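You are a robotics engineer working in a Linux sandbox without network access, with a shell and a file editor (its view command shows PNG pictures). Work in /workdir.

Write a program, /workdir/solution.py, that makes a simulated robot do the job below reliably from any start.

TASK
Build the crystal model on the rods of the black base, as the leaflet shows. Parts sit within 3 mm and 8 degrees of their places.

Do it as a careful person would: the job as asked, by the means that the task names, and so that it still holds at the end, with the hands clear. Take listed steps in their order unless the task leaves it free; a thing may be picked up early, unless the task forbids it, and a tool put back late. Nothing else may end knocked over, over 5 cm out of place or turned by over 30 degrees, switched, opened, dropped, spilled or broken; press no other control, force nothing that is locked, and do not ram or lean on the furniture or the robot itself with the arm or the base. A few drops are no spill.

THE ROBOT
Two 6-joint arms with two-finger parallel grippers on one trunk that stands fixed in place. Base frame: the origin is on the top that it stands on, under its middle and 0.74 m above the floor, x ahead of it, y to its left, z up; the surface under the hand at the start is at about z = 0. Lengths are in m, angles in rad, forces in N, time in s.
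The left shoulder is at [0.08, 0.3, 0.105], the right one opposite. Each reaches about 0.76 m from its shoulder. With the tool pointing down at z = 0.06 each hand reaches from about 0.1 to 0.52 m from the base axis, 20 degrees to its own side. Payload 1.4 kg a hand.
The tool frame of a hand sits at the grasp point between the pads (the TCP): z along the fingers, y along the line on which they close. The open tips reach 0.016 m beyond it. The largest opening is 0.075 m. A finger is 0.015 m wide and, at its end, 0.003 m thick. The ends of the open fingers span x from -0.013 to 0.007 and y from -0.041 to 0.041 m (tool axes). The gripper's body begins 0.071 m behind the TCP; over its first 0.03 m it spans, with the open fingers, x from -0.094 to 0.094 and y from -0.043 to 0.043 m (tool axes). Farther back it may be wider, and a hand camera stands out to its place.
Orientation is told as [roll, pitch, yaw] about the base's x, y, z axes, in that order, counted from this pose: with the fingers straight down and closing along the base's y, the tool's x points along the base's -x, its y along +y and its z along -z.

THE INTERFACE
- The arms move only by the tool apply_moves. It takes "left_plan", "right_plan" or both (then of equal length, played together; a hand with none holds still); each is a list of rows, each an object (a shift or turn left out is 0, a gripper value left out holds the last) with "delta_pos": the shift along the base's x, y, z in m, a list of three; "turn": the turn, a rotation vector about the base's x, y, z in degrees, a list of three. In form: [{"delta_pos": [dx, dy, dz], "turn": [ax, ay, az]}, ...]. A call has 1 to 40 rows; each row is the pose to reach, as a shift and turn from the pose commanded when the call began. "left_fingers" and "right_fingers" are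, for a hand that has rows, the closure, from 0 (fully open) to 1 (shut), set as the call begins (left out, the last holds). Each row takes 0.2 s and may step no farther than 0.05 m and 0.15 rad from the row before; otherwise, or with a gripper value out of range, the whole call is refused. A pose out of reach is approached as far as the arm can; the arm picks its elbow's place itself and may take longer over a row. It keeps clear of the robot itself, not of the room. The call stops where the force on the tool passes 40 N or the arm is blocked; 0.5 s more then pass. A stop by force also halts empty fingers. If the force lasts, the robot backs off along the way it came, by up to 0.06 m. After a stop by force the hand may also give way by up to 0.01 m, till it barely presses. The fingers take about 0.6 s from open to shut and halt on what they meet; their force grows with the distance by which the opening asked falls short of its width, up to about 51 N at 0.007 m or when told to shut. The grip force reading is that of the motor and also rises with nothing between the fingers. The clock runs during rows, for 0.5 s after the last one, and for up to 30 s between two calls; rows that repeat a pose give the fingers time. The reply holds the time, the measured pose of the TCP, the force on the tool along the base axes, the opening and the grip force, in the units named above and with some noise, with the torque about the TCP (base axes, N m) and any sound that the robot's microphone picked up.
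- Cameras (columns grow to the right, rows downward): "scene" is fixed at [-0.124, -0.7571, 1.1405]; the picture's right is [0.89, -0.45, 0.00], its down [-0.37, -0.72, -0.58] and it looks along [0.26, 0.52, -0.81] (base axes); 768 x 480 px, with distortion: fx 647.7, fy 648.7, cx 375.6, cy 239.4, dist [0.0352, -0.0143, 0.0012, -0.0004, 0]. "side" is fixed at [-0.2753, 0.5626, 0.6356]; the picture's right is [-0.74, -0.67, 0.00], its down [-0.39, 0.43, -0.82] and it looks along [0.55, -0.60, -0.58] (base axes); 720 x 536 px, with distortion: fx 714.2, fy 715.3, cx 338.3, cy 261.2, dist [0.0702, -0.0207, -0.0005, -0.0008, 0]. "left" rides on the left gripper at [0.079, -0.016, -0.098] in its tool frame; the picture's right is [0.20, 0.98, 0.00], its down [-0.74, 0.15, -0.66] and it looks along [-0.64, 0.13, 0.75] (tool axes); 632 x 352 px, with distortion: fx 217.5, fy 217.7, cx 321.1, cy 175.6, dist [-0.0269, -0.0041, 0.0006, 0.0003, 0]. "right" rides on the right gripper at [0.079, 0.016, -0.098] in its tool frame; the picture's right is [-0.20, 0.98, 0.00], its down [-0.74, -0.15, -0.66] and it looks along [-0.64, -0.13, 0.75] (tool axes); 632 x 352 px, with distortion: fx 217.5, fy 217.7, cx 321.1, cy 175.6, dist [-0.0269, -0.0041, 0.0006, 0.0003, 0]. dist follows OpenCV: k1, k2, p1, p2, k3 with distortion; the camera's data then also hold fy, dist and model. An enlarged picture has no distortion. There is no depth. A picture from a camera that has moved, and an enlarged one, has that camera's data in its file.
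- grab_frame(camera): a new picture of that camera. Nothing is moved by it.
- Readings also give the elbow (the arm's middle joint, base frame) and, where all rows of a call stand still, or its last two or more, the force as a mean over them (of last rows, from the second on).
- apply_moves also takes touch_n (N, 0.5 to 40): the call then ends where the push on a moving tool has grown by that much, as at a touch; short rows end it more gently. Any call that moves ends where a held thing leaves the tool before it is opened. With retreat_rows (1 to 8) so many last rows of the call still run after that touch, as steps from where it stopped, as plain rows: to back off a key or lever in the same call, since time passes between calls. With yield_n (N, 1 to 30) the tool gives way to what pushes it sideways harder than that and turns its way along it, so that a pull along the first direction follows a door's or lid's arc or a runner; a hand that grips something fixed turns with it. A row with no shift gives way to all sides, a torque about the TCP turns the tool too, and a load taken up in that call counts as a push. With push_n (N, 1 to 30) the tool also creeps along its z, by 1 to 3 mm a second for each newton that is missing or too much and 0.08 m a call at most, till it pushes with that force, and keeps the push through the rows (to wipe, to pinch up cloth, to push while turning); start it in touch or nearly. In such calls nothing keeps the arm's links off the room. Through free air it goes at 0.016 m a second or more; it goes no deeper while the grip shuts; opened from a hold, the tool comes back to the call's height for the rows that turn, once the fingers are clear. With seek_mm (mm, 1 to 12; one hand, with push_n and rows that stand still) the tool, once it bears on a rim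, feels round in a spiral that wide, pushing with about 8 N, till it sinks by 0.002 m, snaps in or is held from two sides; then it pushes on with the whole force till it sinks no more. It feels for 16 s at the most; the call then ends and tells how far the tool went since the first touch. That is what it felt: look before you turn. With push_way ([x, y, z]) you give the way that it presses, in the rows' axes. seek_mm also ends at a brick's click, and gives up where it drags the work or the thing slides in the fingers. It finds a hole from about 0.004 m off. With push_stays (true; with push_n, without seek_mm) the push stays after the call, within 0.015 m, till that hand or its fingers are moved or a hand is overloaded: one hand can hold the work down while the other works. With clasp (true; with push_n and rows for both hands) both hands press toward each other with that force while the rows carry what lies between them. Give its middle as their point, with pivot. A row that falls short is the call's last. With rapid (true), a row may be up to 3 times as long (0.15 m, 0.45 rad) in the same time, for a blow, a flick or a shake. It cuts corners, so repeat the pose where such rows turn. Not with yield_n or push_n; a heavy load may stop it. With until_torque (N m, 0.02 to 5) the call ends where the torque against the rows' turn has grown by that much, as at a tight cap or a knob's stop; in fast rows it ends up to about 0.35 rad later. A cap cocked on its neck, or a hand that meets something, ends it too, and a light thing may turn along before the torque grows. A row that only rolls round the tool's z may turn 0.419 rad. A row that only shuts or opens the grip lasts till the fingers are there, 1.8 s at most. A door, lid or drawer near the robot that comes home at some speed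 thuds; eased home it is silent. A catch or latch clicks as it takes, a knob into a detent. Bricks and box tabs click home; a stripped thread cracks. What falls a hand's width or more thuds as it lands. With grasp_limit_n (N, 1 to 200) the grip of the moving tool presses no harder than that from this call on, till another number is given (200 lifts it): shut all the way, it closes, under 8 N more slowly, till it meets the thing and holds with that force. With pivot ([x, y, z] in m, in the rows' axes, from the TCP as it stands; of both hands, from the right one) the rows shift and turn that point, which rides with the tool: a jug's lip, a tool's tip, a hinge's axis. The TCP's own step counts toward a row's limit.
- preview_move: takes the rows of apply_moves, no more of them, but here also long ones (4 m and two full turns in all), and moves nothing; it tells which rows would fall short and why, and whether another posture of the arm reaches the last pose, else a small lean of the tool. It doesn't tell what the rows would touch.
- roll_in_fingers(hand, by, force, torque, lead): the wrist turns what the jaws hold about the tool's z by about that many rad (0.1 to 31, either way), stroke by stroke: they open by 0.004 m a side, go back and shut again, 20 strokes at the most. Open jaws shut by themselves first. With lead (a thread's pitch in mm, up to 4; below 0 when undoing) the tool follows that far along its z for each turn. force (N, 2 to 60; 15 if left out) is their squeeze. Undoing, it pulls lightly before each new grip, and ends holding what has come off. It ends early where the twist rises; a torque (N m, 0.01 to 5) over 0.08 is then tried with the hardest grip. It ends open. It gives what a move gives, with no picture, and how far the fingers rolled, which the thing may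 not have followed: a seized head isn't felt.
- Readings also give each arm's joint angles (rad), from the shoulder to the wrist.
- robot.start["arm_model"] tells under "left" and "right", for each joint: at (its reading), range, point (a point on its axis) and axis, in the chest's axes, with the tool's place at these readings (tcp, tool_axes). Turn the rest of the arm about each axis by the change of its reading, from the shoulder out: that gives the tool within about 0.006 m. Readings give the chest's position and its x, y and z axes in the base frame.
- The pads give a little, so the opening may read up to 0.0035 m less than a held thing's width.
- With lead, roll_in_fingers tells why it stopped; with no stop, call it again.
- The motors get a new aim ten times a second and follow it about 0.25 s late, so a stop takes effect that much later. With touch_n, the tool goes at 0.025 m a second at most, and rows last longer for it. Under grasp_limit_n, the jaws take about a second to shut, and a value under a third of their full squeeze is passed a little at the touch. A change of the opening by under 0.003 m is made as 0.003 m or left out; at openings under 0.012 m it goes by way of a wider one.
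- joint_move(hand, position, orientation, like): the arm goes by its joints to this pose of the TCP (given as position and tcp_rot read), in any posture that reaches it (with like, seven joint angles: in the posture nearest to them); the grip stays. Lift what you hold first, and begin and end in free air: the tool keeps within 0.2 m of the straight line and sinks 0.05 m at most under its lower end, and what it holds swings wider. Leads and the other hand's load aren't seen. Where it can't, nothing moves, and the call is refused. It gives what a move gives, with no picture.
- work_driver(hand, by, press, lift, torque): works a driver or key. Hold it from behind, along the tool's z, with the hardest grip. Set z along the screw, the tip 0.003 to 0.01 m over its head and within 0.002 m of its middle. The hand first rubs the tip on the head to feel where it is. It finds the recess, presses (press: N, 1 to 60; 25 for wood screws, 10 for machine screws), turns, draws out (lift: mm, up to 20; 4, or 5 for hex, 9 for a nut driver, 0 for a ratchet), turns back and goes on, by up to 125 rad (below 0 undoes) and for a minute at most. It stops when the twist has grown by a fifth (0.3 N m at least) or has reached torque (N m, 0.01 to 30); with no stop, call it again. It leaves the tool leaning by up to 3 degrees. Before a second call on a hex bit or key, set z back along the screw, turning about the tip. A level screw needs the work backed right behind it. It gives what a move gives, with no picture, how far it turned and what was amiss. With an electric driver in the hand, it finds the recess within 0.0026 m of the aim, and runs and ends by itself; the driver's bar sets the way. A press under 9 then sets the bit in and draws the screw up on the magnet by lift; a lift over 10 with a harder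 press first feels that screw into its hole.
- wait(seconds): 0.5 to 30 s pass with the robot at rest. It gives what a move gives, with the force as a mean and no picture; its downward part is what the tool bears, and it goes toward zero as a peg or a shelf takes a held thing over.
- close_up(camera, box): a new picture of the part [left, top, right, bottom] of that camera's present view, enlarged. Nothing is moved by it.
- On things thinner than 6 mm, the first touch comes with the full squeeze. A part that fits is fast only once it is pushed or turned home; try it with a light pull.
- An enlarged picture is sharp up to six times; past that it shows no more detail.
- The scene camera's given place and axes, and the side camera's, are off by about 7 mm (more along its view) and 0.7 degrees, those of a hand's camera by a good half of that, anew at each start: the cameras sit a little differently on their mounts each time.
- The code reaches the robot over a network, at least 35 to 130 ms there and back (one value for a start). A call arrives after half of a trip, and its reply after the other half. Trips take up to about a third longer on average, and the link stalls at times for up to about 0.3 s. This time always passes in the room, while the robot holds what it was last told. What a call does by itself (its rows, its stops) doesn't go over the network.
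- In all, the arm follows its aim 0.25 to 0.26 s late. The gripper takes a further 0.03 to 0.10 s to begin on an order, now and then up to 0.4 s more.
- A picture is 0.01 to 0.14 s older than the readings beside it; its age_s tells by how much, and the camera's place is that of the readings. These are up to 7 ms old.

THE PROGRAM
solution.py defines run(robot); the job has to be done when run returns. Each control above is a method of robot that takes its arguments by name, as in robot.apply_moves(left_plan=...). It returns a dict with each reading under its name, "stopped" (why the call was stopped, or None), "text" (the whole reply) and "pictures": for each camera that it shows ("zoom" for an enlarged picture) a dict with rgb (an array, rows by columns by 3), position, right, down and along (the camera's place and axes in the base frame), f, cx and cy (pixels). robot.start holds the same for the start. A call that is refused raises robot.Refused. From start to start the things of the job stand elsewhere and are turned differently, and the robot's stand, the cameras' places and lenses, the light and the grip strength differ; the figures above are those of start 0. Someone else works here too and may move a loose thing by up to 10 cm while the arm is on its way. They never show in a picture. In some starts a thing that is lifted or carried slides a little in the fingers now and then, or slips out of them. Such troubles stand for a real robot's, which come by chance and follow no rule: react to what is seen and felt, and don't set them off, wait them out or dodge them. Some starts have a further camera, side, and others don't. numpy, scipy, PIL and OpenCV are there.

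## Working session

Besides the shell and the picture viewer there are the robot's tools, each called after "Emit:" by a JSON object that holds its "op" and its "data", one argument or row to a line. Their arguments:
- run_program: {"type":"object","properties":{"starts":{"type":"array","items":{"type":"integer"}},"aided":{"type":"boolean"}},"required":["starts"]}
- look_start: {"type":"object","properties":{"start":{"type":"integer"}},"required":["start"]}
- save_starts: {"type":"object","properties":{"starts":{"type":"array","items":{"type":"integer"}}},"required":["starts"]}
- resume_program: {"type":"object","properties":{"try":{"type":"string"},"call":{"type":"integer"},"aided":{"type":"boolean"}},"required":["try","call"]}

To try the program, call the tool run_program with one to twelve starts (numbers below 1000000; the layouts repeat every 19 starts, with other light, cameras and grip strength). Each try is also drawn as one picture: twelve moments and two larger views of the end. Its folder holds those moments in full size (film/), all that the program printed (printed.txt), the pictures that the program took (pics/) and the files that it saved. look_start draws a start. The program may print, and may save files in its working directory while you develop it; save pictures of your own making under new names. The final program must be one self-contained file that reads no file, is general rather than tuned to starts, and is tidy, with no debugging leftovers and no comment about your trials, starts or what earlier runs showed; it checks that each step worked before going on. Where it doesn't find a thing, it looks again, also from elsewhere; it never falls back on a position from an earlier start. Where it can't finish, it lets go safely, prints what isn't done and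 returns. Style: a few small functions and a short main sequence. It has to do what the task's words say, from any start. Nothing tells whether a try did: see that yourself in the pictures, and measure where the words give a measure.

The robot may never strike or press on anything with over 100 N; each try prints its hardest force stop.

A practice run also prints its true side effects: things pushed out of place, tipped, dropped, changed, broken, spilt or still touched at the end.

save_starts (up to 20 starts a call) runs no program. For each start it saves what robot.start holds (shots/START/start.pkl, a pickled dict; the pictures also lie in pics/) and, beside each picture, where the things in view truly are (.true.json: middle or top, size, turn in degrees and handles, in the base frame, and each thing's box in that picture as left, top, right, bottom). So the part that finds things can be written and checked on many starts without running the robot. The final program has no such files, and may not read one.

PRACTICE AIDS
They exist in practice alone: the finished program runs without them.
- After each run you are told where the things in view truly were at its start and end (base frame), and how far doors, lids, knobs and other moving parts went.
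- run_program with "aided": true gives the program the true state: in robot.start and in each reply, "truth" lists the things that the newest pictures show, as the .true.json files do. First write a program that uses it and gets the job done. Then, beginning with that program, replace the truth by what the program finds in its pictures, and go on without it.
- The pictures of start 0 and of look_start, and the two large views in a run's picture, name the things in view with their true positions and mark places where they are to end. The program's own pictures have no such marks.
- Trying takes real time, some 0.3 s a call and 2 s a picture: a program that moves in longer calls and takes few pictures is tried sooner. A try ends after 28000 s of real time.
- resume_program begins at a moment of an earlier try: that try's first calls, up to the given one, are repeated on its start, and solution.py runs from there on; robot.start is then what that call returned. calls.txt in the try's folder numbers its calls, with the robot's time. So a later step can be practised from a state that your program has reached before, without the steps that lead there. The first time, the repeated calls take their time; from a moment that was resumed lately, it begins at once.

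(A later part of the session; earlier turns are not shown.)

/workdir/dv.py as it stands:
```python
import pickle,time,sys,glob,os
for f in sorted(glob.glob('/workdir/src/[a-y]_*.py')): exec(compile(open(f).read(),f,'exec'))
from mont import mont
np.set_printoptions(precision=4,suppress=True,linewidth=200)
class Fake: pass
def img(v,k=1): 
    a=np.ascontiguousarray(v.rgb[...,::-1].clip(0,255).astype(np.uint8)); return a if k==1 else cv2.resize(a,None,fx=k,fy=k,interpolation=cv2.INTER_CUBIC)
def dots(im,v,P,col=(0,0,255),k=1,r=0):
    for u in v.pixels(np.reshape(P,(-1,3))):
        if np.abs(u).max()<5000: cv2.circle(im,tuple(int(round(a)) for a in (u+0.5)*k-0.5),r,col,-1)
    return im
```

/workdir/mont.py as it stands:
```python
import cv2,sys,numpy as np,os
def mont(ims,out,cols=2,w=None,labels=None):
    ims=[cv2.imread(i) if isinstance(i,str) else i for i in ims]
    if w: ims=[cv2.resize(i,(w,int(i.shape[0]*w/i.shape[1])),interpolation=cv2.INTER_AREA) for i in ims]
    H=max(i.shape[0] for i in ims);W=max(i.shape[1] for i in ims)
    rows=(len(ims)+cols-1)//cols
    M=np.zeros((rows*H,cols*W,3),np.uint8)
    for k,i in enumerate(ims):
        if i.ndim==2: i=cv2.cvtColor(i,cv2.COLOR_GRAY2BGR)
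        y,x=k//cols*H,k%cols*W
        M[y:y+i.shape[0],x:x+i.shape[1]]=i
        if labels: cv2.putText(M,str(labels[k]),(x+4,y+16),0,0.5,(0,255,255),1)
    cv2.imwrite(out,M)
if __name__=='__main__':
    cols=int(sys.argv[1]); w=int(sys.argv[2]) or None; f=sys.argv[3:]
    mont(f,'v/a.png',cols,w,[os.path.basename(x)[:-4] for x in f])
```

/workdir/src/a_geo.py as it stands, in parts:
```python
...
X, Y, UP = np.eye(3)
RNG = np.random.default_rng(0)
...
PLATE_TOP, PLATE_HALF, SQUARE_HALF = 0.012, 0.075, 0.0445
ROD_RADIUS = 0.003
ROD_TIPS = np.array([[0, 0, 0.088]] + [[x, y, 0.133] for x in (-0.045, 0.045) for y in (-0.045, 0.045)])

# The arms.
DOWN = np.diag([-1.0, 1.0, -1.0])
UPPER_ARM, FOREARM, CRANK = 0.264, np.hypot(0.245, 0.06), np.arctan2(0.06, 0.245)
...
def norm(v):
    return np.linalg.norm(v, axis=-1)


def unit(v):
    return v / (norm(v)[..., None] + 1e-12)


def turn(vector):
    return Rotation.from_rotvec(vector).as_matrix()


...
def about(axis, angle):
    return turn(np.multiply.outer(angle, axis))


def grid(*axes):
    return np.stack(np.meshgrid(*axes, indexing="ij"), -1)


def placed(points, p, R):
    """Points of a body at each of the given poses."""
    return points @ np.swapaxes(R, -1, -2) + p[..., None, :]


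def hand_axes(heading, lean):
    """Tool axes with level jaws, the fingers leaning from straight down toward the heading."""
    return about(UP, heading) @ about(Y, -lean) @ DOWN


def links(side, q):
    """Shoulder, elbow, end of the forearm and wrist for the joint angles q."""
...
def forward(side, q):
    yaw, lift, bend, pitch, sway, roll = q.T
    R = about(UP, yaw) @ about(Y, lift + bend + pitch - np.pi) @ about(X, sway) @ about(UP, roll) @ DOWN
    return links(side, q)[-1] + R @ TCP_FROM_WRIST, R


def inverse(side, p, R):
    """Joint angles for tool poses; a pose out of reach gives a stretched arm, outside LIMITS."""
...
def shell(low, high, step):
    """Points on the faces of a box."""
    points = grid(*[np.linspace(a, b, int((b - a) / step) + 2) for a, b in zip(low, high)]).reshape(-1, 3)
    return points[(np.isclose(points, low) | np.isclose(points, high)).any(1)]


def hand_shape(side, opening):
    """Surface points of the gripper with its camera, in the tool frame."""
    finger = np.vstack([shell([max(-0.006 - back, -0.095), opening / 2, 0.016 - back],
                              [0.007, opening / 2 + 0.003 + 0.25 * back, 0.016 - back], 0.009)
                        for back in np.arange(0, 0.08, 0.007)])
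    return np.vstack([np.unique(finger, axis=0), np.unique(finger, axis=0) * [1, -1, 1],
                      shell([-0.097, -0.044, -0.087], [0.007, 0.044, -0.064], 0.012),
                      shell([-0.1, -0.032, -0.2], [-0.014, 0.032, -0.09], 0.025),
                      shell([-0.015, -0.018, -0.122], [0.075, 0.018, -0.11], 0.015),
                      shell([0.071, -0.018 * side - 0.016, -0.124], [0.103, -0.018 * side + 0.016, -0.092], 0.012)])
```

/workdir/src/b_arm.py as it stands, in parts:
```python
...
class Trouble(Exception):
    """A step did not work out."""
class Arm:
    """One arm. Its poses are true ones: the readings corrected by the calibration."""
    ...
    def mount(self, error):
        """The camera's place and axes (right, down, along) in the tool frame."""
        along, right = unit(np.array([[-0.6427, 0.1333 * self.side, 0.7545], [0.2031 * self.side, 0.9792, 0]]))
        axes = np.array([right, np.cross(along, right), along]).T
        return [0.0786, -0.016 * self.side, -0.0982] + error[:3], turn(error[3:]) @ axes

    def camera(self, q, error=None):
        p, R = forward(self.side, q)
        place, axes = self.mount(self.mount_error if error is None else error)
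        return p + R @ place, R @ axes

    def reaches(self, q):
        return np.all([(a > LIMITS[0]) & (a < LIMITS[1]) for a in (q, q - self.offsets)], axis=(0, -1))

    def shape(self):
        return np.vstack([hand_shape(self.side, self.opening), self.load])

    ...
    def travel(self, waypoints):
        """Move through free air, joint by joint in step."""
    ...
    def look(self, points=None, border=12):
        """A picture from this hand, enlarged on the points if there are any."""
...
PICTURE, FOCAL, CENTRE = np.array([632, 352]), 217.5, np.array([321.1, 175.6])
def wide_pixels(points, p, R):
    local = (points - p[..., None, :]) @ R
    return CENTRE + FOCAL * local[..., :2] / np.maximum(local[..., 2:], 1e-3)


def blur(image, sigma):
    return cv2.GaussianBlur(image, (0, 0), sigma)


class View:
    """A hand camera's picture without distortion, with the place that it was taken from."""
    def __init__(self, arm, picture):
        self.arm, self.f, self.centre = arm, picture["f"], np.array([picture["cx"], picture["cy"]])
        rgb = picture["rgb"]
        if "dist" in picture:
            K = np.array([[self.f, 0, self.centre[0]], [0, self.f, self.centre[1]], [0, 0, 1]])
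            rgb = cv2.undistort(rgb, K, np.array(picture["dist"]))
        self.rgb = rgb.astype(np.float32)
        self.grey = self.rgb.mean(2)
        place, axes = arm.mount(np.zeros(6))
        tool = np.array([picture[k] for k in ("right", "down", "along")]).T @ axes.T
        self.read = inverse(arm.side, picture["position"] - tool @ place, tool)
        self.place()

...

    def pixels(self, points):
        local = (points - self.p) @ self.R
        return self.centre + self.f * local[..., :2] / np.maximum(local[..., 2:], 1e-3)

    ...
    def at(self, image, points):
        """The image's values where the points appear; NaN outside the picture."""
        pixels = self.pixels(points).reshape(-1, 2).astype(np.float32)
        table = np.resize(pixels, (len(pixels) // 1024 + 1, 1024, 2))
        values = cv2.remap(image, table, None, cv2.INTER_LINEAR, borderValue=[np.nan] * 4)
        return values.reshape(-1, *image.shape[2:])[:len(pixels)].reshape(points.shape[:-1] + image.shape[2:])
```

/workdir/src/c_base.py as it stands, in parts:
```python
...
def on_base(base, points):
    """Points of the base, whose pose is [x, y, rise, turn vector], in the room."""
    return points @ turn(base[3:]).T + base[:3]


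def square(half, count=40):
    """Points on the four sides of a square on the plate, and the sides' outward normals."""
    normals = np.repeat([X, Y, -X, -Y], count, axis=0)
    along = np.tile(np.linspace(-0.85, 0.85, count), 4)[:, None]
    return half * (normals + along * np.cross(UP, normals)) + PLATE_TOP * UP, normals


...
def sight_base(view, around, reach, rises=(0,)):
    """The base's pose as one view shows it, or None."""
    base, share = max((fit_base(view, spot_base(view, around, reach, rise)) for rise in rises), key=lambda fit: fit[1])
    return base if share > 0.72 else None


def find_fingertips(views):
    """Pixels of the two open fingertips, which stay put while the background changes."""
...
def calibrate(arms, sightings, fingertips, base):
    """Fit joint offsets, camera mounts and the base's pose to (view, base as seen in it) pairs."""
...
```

View /workdir/v/a.png

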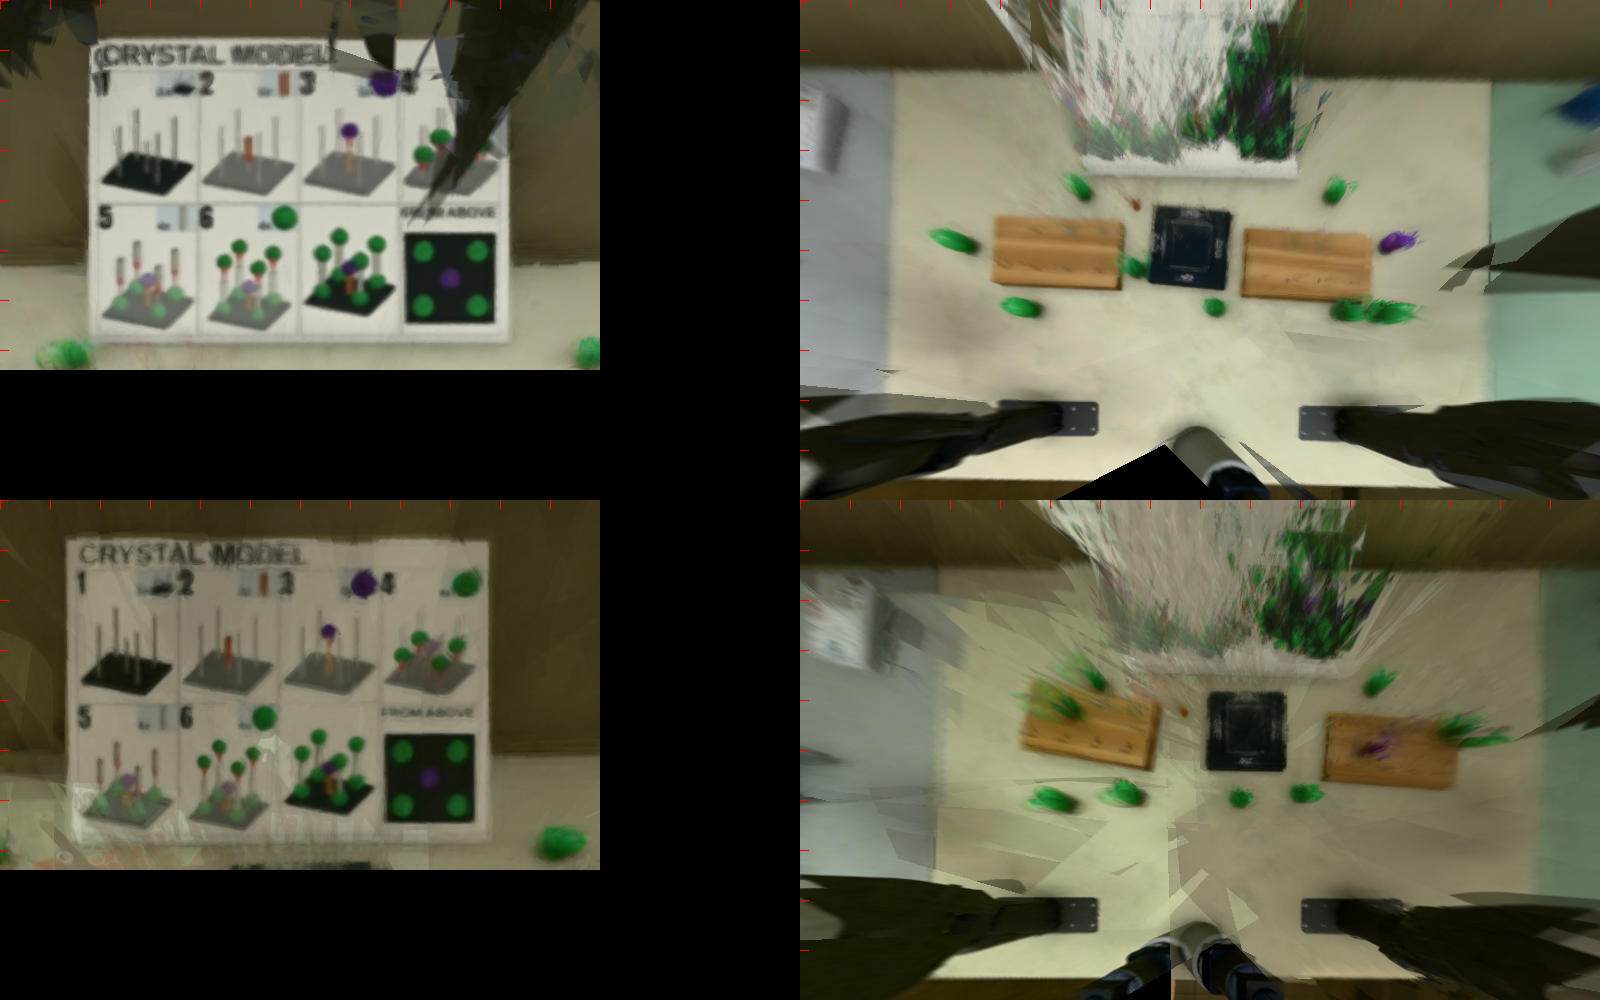

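```bash
cd /workdir && python3 - <<'E'
s=open('src/a_geo.py').read()
a=s.index('def hand_shape')
s=s[:a]+'''def hand_pieces(side, opening):
    """Surface points of the two fingers, the slide, the motors, the strut and the camera, in the tool frame."""
    finger = np.unique(np.vstack([shell([max(-0.006 - back, -0.095), opening / 2, 0.016 - back],
                                        [0.007, opening / 2 + 0.003 + 0.25 * back, 0.016 - back], 0.009)
                                  for back in np.arange(0, 0.08, 0.007)]), axis=0)
    return [finger, finger * [1, -1, 1],
            shell([-0.097, -0.044, -0.087], [0.007, 0.044, -0.064], 0.012),
            shell([-0.1, -0.032, -0.2], [-0.014, 0.032, -0.09], 0.025),
            shell([-0.015, -0.018, -0.122], [0.075, 0.018, -0.11], 0.015),
            shell([0.071, -0.018 * side - 0.016, -0.124], [0.103, -0.018 * side + 0.016, -0.092], 0.012)]
'''
s=s.replace('''
# The arms.''','''BOARD_HALF, BOARD_TOP = np.array([0.065, 0.12]), 0.012
LEAFLET_HALF, LEAFLET_SLANT, LEAFLET_LEAN = 0.21, 0.31, 0.555

# The arms.''')
open('src/a_geo.py','w').write(s)
s=open('src/b_arm.py').read()
s=s.replace("np.vstack([hand_shape(self.side, self.opening), self.load])","np.vstack([*hand_pieces(self.side, self.opening), self.load])")
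s=s.replace('''        rgb = picture["rgb"]
        if "dist" in picture:
            K = np.array([[self.f, 0, self.centre[0]], [0, self.f, self.centre[1]], [0, 0, 1]])
            rgb = cv2.undistort(rgb, K, np.array(picture["dist"]))
        self.rgb = rgb.astype(np.float32)
        self.grey = self.rgb.mean(2)
''','''        self.rgb = picture["rgb"].astype(np.float32)
        if "dist" in picture:
            K = np.array([[self.f, 0, self.centre[0]], [0, self.f, self.centre[1]], [0, 0, 1]])
            self.rgb = cv2.undistort(self.rgb, K, np.array(picture["dist"]))
        self.grey = self.rgb.mean(2)
        self.opening = arm.opening
''')
s=s.replace('''    def pixels(self, points):''','''    def past_hand(self, image):
        """The image with NaN where the camera's own hand is in the way."""
        place, axes = self.arm.mount(self.arm.mount_error)
        image = image.copy()
        for piece in hand_pieces(self.arm.side, self.opening - 0.003)[:3]:
            pixels = (wide_pixels(piece, place, axes) - CENTRE) * self.f / FOCAL + self.centre
            cv2.fillConvexPoly(image, cv2.convexHull(np.int32(pixels)), [np.nan] * 4)
        return image

    def pixels(self, points):''')
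open('src/b_arm.py','w').write(s)
E
cat > src/d_room.py <<'E'


# ---------------------------------------------------------------- keeping clear

CELL, CORNER = 0.002, np.array([-0.3, -0.9])
FLOOR = grid(CORNER[0] + CELL * np.arange(600), CORNER[1] + CELL * np.arange(900))
MARGINS = 0.004, 0.009, 0.018
WALL = 0.73


def turned(points, x, y, yaw):
    """Points on the table in the frame of a thing that stands at x, y, yaw."""
    return (points[..., :2] - [x, y]) @ about(UP, yaw)[:2, :2]


class Scene:
    """What is known of the table, and the two arms over it."""

    def __init__(self, robot):
        self.arms = [Arm(robot, "left", 1), Arm(robot, "right", -1)]
        self.base, self.leaflet, self.boards, self.parts = None, None, [], []

    def other(self, arm):
        return self.arms[arm is self.arms[0]]

    def tip(self, rod):
        return on_base(self.base, ROD_TIPS[rod])

    def relief(self, skip_part=None, skip_rod=None):
        """Height maps of all that stands on the table, widened by each of MARGINS."""
        heights = np.where(FLOOR[..., 0] > WALL, 1, 0).astype(np.float32)
        heights[(FLOOR[..., 0] < 0.01) & (abs(FLOOR[..., 1]) < 0.035)] = 1
        for pose, half in [(self.base[[0, 1, 5]], PLATE_HALF)] + [(board, BOARD_HALF) for board in self.boards]:
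            heights[(abs(turned(FLOOR, *pose)) < half).all(-1)] = BOARD_TOP
        back, aside = np.moveaxis(turned(FLOOR, *self.leaflet), -1, 0)
        slope = np.clip((back + 0.004) / np.tan(LEAFLET_LEAN), 0, LEAFLET_SLANT * np.cos(LEAFLET_LEAN))
        heights = np.maximum(heights, slope * (abs(aside) < LEAFLET_HALF + 0.008), dtype=np.float32)
        posts = [((0.03, 0, 0.12), 0.05), ((0.06, 0.3, 0.13), 0.045), ((0.06, -0.3, 0.13), 0.045)]
        posts += [(self.tip(rod), ROD_RADIUS) for rod in range(5) if rod != skip_rod]
        posts += [post for part in self.parts if part is not skip_part for post in part.posts()]
        for top, radius in posts:
            i, j = np.int32((top[:2] - CORNER) / CELL)
            near = np.s_[max(i - 30, 0):i + 30, max(j - 30, 0):j + 30]
            heights[near] = np.maximum(heights[near], top[2] * (norm(FLOOR[near] - top[:2]) < radius))
        discs = [cv2.getStructuringElement(cv2.MORPH_ELLIPSE, (2 * round(m / CELL) + 1,) * 2) for m in MARGINS]
        return [cv2.dilate(heights, disc) for disc in discs]

    def elbow_room(self, arm, q):
        """Least gap, for each posture, between the hand and its own upper arm or the other arm."""
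        def body(a, angles):
            joints = links(a.side, angles)
            bones = np.concatenate([np.linspace(joints[k], joints[k + 1], 9, axis=1) for k in range(3)], axis=1)
            return placed(a.shape()[::9], *forward(a.side, angles)), bones

        other = self.other(arm)
        (hand, bones), (other_hand, other_bones) = body(arm, q), body(other, other.q[None])
        own = norm(hand[:, :, None] - bones[:, None, :9]).min((1, 2)) - 0.04
        gaps = [cKDTree(theirs[0]).query(mine)[0].min(1) - girth for mine, theirs, girth in
                ((hand, other_hand, 0.03), (hand, other_bones, 0.06), (bones, other_hand, 0.06), (bones, other_bones, 0.08))]
        return np.min([own] + gaps, axis=0)

    def clearance(self, arm, q, heights):
        """For each posture: positive where the arm can pass freely."""
        return np.minimum(headroom(arm.shape(), *forward(arm.side, q), heights) - 0.012, self.elbow_room(arm, q))

    def route(self, arm, goal, heights):
        """Waypoints of a free way to the goal, or None."""
        least = min(0, self.clearance(arm, np.array([arm.q, goal]), heights).min() - 0.003)

        def free(a, b):
            return self.clearance(arm, np.linspace(a, b, int(abs(a - b).max() / 0.08) + 3), heights).min() > least

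        if free(arm.q, goal):
            return [goal]
        detours = arm.q + RNG.uniform(-0.1, 1.1, (400, 1)) * (goal - arm.q)
        detours += RNG.normal([0, -0.6, -0.1, 0, 0, 0], 0.4, (400, 6)) * RNG.uniform(0.2, 1.3, (400, 1))
        detours = detours[arm.reaches(detours)]
        detours = detours[np.argsort(norm(detours - arm.q) + norm(detours - goal))]
        detours = detours[self.clearance(arm, detours, heights) > 0.01][:60]
        for detour in detours:
            if free(arm.q, detour) and free(detour, goal):
                return [detour, goal]
        first = next((d for d in detours[::-1] if free(arm.q, d)), None)
        second = next((d for d in detours[::-1] if first is not None and free(d, goal) and free(first, d)), None)
        return None if second is None else [first, second, goal]

    def go(self, arm, *goals):
        """Move the arm to the first of these postures that it has a way to."""
        heights = self.relief()[-1]
        for goal in goals:
            waypoints = self.route(arm, goal, heights)
            if waypoints:
                return arm.travel(waypoints)
        raise Trouble(f"no free way for the {arm.name} arm")

    def park(self, arm):
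        if abs(arm.q - parked(arm)).max() > 0.1:
            self.go(arm, parked(arm))

    def viewpoints(self, arm, target, distances, rows=(45, 85), count=3000):
        """Free postures from which the hand camera has the target in clear view, and its sight lines."""
        place, axes = arm.mount(arm.mount_error)
        R = turn(RNG.normal(0, 0.2, (count, 3))) @ hand_axes(RNG.uniform(-2.5, 2.5, count), RNG.uniform(-0.4, 1, count))
        pixels = RNG.uniform([210, rows[0]], [430, rows[1]], (count, 2))
        sights = R @ axes @ unit(np.c_[(pixels - CENTRE) / FOCAL, np.ones(count)])[..., None]
        q = inverse(arm.side, target - sights[..., 0] * RNG.uniform(*distances, (count, 1)) - R @ place, R)
        keep = np.flatnonzero(arm.reaches(q))[:300]
        keep = keep[self.clearance(arm, q[keep], self.relief()[-1]) > 0.01] if len(keep) else keep
        return q[keep], sights[keep, :, 0]


def parked(arm):
    return np.array([0.7 * arm.side, -0.15, 1.55, 1.25, 0, 0])


def headroom(shape, p, R, heights):
    """How far each pose of a hand could sink before it touches; fingertips may come closest."""
    points = placed(shape, p, R)
    cells = np.clip(np.int32((points[..., :2] - CORNER) / CELL + 0.5), 0, np.array(heights.shape) - 1)
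    berth = np.clip(0.15 * (0.016 - shape[:, 2]), 0, 0.008)
    return (points[..., 2] - berth - heights[cells[..., 0], cells[..., 1]]).min(-1)
E
cat > src/e_setup.py <<'E'


# ---------------------------------------------------------------- getting to know the table

def first_look(scene):
    """Draw both hands back and up, and find the base roughly."""
    for arm in scene.arms:
        p, R = arm.pose
        arm.travel([inverse(arm.side, p + [-0.05, 0, 0.04], R), parked(arm)])
    for arm, heading in [(a, h) for h in (0.7, 0.45, 1.0) for a in scene.arms]:
        arm.travel([np.array([-heading * arm.side, -0.3, 1.6, 1.45, 0, 0])])
        base = sight_base(arm.look(grid([0.2, 0.52], [-0.17, 0.22], [0]).reshape(-1, 3)), [0.35, 0.03], 0.2, RISES)
        arm.travel([parked(arm)])
        if base is not None:
            return base * [1, 1, 0, 0, 0, 1]
    raise Trouble("the base was not found")


RISES = -0.02, 0, 0.02


def calibrate_on_base(scene):
    """Look at the base from varied postures of both arms; gives the wide views taken on the way."""
    sightings, wide = [], []
    for arm in scene.arms:
        q, sights = scene.viewpoints(arm, scene.base[:3], (0.22, 0.36), count=6000)
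        q, visited, seen = q[sights[:, 2] < -0.62], [arm.q], 0
        while seen < 7 and len(visited) < 15:
            novelty = np.min([norm((q - v) * [2, 1, 1, 1.5, 1.5, 0.6]) for v in visited], axis=0)
            scene.go(arm, *q[np.argsort(-novelty)[:8]])
            visited.append(arm.q)
            wide.append(arm.look())
            view = arm.look(on_base(scene.base, square(PLATE_HALF, 2)[0]), border=25)
            base = sight_base(view, scene.base, 0.06, RISES)
            if base is not None:
                sightings.append((view, base))
                seen += 1
        if seen < 4:
            raise Trouble(f"the {arm.name} camera could not make out the base")
        scene.park(arm)
    tips = {arm: find_fingertips([v for v in wide if v.arm is arm]) for arm in scene.arms}
    scene.base = calibrate(scene.arms, sightings, tips, scene.base)
    for view in wide:
        view.place()
    return wide


def find_leaflet(views, base):
    """x, y and yaw of the middle of the leaflet's foot: the plane on which all views agree."""
    def sheet(x, yaw, aside, slant):
        return grid([0], aside, slant)[0] @ (about(UP, yaw) @ about(Y, LEAFLET_LEAN)).T + [x, base[1], 0]

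    def agreement(x, yaw):
        points = sheet(x, yaw, np.arange(-0.2, 0.2, 0.008), np.arange(0.03, 0.25, 0.008))
        values = np.nan_to_num([view.at(texture, points) for view, texture in zip(views, textures)])
        return (values.sum(0) ** 2 - (values ** 2).sum(0)).mean()

    shades = [np.log(v.grey + 20) for v in views]
    textures = [v.past_hand(np.tanh(6 * (blur(s, 1.5) - blur(s, 6)))) for v, s in zip(views, shades)]
    best = np.array([base[0] + 0.17, 0])
    for count, step in (10, 1), (4, 0.25):
        steps = np.arange(-count, count + 1) * step
        best = max(best + grid(0.012 * steps, 0.06 * steps).reshape(-1, 2), key=lambda pose: agreement(*pose))
    aside = np.arange(-0.45, 0.45, 0.003)
    shade = mosaic(views, [s - np.median(s) for s in shades], sheet(*best, aside, np.arange(0.03, 0.28, 0.005)))
    upper, lower = shade[:, 28:].mean(1), shade[:, :16].mean(1)
    fit = np.convolve(upper, np.ones(140), "same") - 0.5 * np.convolve(lower, np.r_[np.zeros(106), np.ones(30), np.zeros(4)], "same")
    return np.r_[sheet(*best, [aside[fit.argmax()]], [0])[0, 0, :2], best[1]]


def mosaic(views, images, points):
    """What most views show at the points."""
    values = np.ma.masked_invalid([v.at(v.past_hand(image), points) for v, image in zip(views, images)])
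    return np.ma.median(values, axis=0).filled(0)


def survey(scene, spots):
    """Wide views from above of the spots on the table."""
    views = []
    for arm in scene.arms:
        scene.park(scene.other(arm))
        for spot in [s for s in spots if (s[1] > 0) == (arm.side > 0)]:
            q, sights = scene.viewpoints(arm, spot, (0.22, 0.34))
            scene.go(arm, *q[np.argsort(sights[:, 2] + 0.06 * norm(q - arm.q))[:8]])
            views.append(arm.look())
    return views


def whole_table(scene):
    rows = np.array([-0.05, 0.13]) + scene.base[0] - 0.04
    return [np.array([x, y * side, 0]) for side in (1, -1) for x, ys in zip(rows, ((0.5, 0.3, 0.1), (0.1, 0.3, 0.5))) for y in ys]
E
cat > src/z_dev.py <<'E'


# ================================================================ development only
import pickle as _pk, time as _time, traceback as _tb
np.set_printoptions(precision=4, suppress=True, linewidth=220)
class Proxy:
    def __init__(s, robot): s.r = robot; s.start = robot.start; s.Refused = robot.Refused; s.n = 0; s.truth = robot.start.get('truth'); s.t = 0; s.last = robot.start; s.calls = []
    def __getattr__(s, name):
        def call(**k):
            s.n += 1
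            r = getattr(s.r, name)(**k)
            if r.get('truth') and r.get('pictures'): s.truth = r['truth']
            if 'time_s' in r: s.t = r['time_s']
            if 'left_position' in r: s.last = r
            if r.get('stopped'): say('STOPPED', r['stopped'])
            if 'sound' in r.get('text', '').lower() or 'heard' in r.get('text', '').lower(): say('SOUND', [l for l in r['text'].split('\n') if 'sound' in l.lower() or 'heard' in l.lower()])
            for p in r.get('pictures', {}).values(): p['call'] = s.n; p['truth'] = r.get('truth')
            s.calls.append((s.n, name, k, {a: (b if a != 'pictures' else {c: {x: y for x, y in p.items() if x != 'rgb'} for c, p in b.items()}) for a, b in r.items()}))
            return r
        return call
PX = None; EVENTS = []; _T0 = _time.time()
def say(*a):
    with open('out.txt', 'a') as f: print(f'[{PX.n} {PX.t:.0f}s cpu{_time.process_time():.0f} real{_time.time()-_T0:.0f}]', *a, file=f)
_vi = View.__init__
def _view_init(s, arm, picture):
    _vi(s, arm, picture); s.meta = {k: v for k, v in picture.items() if k != 'rgb'}
View.__init__ = _view_init
def _flat(o):
    if isinstance(o, View): return dict(VIEW=o.meta, arm=o.arm.name, opening=o.opening, p=o.p.copy(), R=o.R.copy())
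    if isinstance(o, Arm): return dict(ARM=o.name, q=o.q, offsets=o.offsets, mount=o.mount_error, opening=o.opening)
    if isinstance(o, (list, tuple)): return [_flat(a) for a in o]
    if isinstance(o, dict): return {k: _flat(a) for k, a in o.items()}
    if isinstance(o, np.ndarray): return o.copy()
    if type(o).__name__ in ('Part', 'Scene'): return {'TYPE': type(o).__name__, **_flat(vars(o))}
    if type(o).__name__ == 'Kind': return o.name
    return o
def event(tag, **k): EVENTS.append(dict(tag=tag, call=PX.n, t=PX.t, **_flat(k)))
def dump(): _pk.dump(dict(events=EVENTS, calls=PX.calls, start={k: v for k, v in PX.start.items() if k != 'pictures'}), open('log.pkl', 'wb'))
def wrap(main):
    def run(robot):
        global PX
        PX = Proxy(robot)
        try: main(PX)
        except Exception: say(_tb.format_exc()); print(_tb.format_exc()[-600:])
        finally: say('end'); dump()
    return run
E
cat > x1.py <<'E'
def main(robot):
    scene = Scene(robot)
    scene.base = first_look(scene); say('base', scene.base)
    scene.leaflet = scene.base[[0, 1, 2]] + [0.05, 0, 0]
    wide = calibrate_on_base(scene); say('base', scene.base, *[(np.degrees(a.offsets).round(1), (a.mount_error*1000).round(1)) for a in scene.arms])
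    scene.leaflet = find_leaflet(wide, scene.base); say('leaflet', scene.leaflet)
    event('cal', scene=scene, views=wide)
    views = survey(scene, whole_table(scene))
    event('survey', scene=scene, views=views)
run = wrap(main)
E
cat > build.sh <<'E'
#!/bin/sh
cd /workdir && cat src/[a-y]_*.py src/z_dev.py $1 > solution.py && python3 -c "import solution"
E
chmod +x build.sh; ./build.sh x1.py
cat > chk.py <<'E'
from dv import *
rb=Fake(); rb.start=pickle.load(open('shots/0/start.pkl','rb'))
sc=Scene(rb); sc.base=np.array([0.305,-0.042,0,0,0,0.07]); sc.leaflet=sc.base[:3]+[0.05,0,0]
for a in sc.arms:
    print(a.q, a.pose[0], forward(a.side,parked(a))[0], a.camera(parked(a))[0]); q=np.array([-0.7*a.side, -0.3, 1.6, 1.45, 0, 0]); print(forward(a.side,q)[0],a.camera(q)[0],wide_pixels(grid([0.2, 0.52], [-0.17, 0.22], [0]).reshape(-1, 3),*a.camera(q)).round().tolist())
    a.read=parked(a)
t=time.time(); H=sc.relief(); print('relief',time.time()-t)
for b in ([0.305,-0.042],[0.256,-0.033],[0.44,-0.035],[0.375,0.151],[0.29,0.11],[.42,-.09]):
  sc.base[:2]=b; sc.leaflet=sc.base[:3]+[0.05,0,0]
  for a in sc.arms:
    t=time.time(); q,s=sc.viewpoints(a,sc.base[:3],(0.22,0.36),count=6000); t1=time.time(); m=s[:,2]<-0.62
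    r=[sc.route(a,g,sc.relief()[-1]) for g in q[m][:5]]
    print(b,a.name,len(q),m.sum(),q[m].std(0),round(t1-t,2),round(time.time()-t1,2),[x and len(x) for x in r])
  sc.leaflet=sc.base[:3]+[0.13,0,0]
  for spot in whole_table(sc):
    a=sc.arms[int(spot[1]<0)]; q,s=sc.viewpoints(a,spot,(0.22,0.34)); print((len(q),int(np.degrees(np.arcsin(-s[:,2].min()))) if len(q) else 0),end='')
  print()
for base,V in pickle.load(open('v/cal.pkl','rb')):
    for v in V: v.opening=0.075
    t=time.time(); print(find_leaflet(V[::3],base),time.time()-t)
mont([np.nan_to_num(V[k].past_hand(V[k].rgb),nan=128)[...,::-1].astype(np.uint8) for k in (0,5,25,30)],'v/a.png',2)
E
python3 chk.py
```

```text
[-0.0096  0.4425  1.3172  1.4029 -0.0052  0.0116] [0.3959 0.2954 0.1173] [0.279  0.4845 0.2343] [0.2009 0.3978 0.2837]
[0.2229 0.1628 0.2417] [0.1284 0.2215 0.3025] [[157.0, 74.0], [386.0, -94.0], [277.0, 162.0], [428.0, 125.0]]
[0.0074 0.4605 1.287  1.4272 0.0096 0.0115] [ 0.3971 -0.2964  0.1189] [ 0.279  -0.4845  0.2343] [ 0.2009 -0.3978  0.2837]
[ 0.2229 -0.1628  0.2417] [ 0.1284 -0.2215  0.3025] [[307.0, -57.0], [499.0, 84.0], [241.0, 132.0], [379.0, 166.0]]
relief 0.050971031188964844
[0.305, -0.042] left 148 87 [0.2567 0.2233 0.2993 0.2276 0.3115 0.951 ] 0.09 0.27 [1, 1, 1, 1, 1]
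[0.305, -0.042] right 147 99 [0.2892 0.2466 0.2572 0.1629 0.2782 1.0334] 0.11 1.19 [1, 1, 2, 1, 2]
(273, 89)(259, 87)(228, 87)(231, 83)(283, 88)(291, 82)(264, 87)(247, 87)(203, 85)(182, 86)(260, 84)(290, 87)
[0.256, -0.033] left 130 84 [0.2642 0.255  0.3127 0.2188 0.3044 0.8548] 0.1 0.54 [1, 1, 1, 1, 2]
[0.256, -0.033] right 118 84 [0.3481 0.2577 0.2637 0.1781 0.2963 0.8578] 0.1 0.39 [2, 1, 1, 1, 1]
(264, 87)(244, 88)(196, 85)(226, 88)(263, 86)(288, 87)(255, 84)(241, 86)(161, 86)(160, 85)(259, 88)(282, 85)
[0.44, -0.035] left 196 79 [0.2297 0.2057 0.3254 0.2279 0.3082 0.9962] 0.1 0.36 [1, 2, 1, 1, 1]
[0.44, -0.035] right 177 85 [0.2658 0.2396 0.3499 0.2269 0.3315 1.0257] 0.1 0.58 [1, 1, 2, 1, 1]
(288, 89)(278, 85)(270, 85)(242, 79)(289, 86)(285, 82)(288, 88)(274, 87)(259, 88)(174, 78)(280, 85)(288, 86)
[0.375, 0.151] left 182 120 [0.3751 0.2932 0.3152 0.186  0.3145 1.0184] 0.11 0.29 [1, 1, 1, 1, 1]
[0.375, 0.151] right 196 63 [0.2076 0.193  0.2973 0.2208 0.3024 0.7506] 0.09 0.4 [1, 1, 2, 1, 1]
(284, 87)(227, 88)(184, 86)(123, 87)(219, 85)(265, 84)(282, 87)(272, 89)(262, 86)(288, 87)(292, 88)(290, 88)
[0.29, 0.11] left 131 102 [0.4597 0.2795 0.2511 0.1516 0.3122 0.908 ] 0.09 0.31 [1, 1, 1, 1, 1]
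[0.29, 0.11] right 146 97 [0.2161 0.2118 0.3102 0.1878 0.3106 0.9415] 0.1 0.5 [1, 2, 2, 1, 1]
(277, 88)(213, 85)(159, 87)(144, 76)(219, 85)(282, 85)(270, 86)(261, 87)(234, 88)(256, 85)(278, 87)(288, 85)
[0.42, -0.09] left 188 78 [0.2244 0.1946 0.3094 0.2121 0.3231 0.9276] 0.1 0.6 [1, 2, 1, 1, 1]
[0.42, -0.09] right 192 109 [0.2899 0.2537 0.3172 0.2228 0.3386 1.0101] 0.1 1.0 [1, 2, 2, 2, 1]
(291, 83)(279, 89)(272, 88)(263, 83)(285, 82)(287, 84)(279, 86)(264, 86)(243, 83)(134, 86)(247, 85)(285, 86)
[ 0.5353  0.0206 -0.015 ] 0.790682315826416
[ 0.5405 -0.072  -0.03  ] 0.6899261474609375
```

View /workdir/v/a.png

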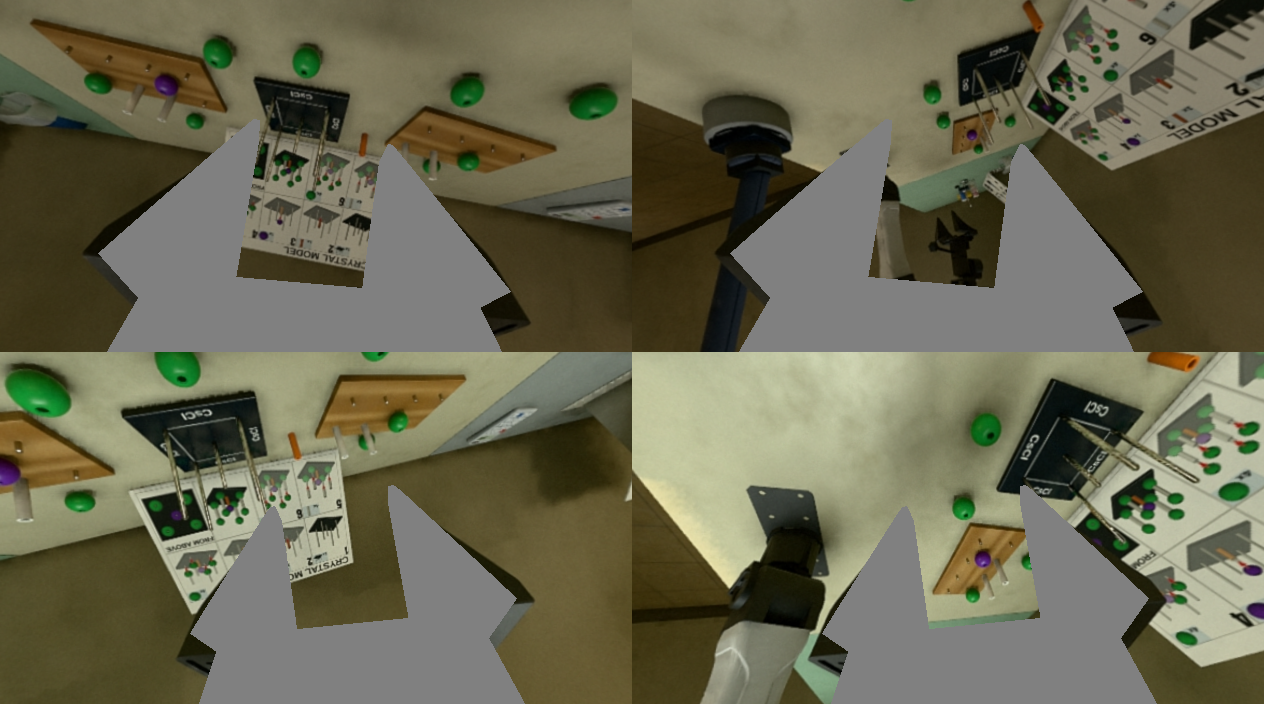

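```bash
cd /workdir && python3 - <<'E'
s=open('src/a_geo.py').read()
s=s.replace("opening / 2 + 0.003 + 0.25 * back","opening / 2 + min(0.003 + 0.33 * back, 0.026)")
s=s.replace('''    return [finger, finger * [1, -1, 1],
            shell([-0.097, -0.044, -0.087], [0.007, 0.044, -0.064], 0.012),''','''    slide = max(0.044, opening / 2 + 0.026)
    return [finger, finger * [1, -1, 1],
            shell([-0.097, -slide, -0.08], [0.007, slide, -0.064], 0.012),''').replace("shell([-0.1, -0.032, -0.2], [-0.014, 0.032, -0.09], 0.025)","shell([-0.1, -0.036, -0.2], [-0.014, 0.036, -0.087], 0.025)")
open('src/a_geo.py','w').write(s)
s=open('src/e_setup.py').read()
s=s.replace('''        p, R = arm.pose
        arm.travel([inverse(arm.side, p + [-0.05, 0, 0.04], R), parked(arm)])''','''        arm.travel([np.r_[arm.q[0], parked(arm)[1:]], parked(arm)])''').replace("-0.3, 1.6, 1.45, 0, 0","-0.25, 1.68, 1.45, 0, 0")
open('src/e_setup.py','w').write(s)
E
./build.sh x1.py
```

```text
(no output)
```

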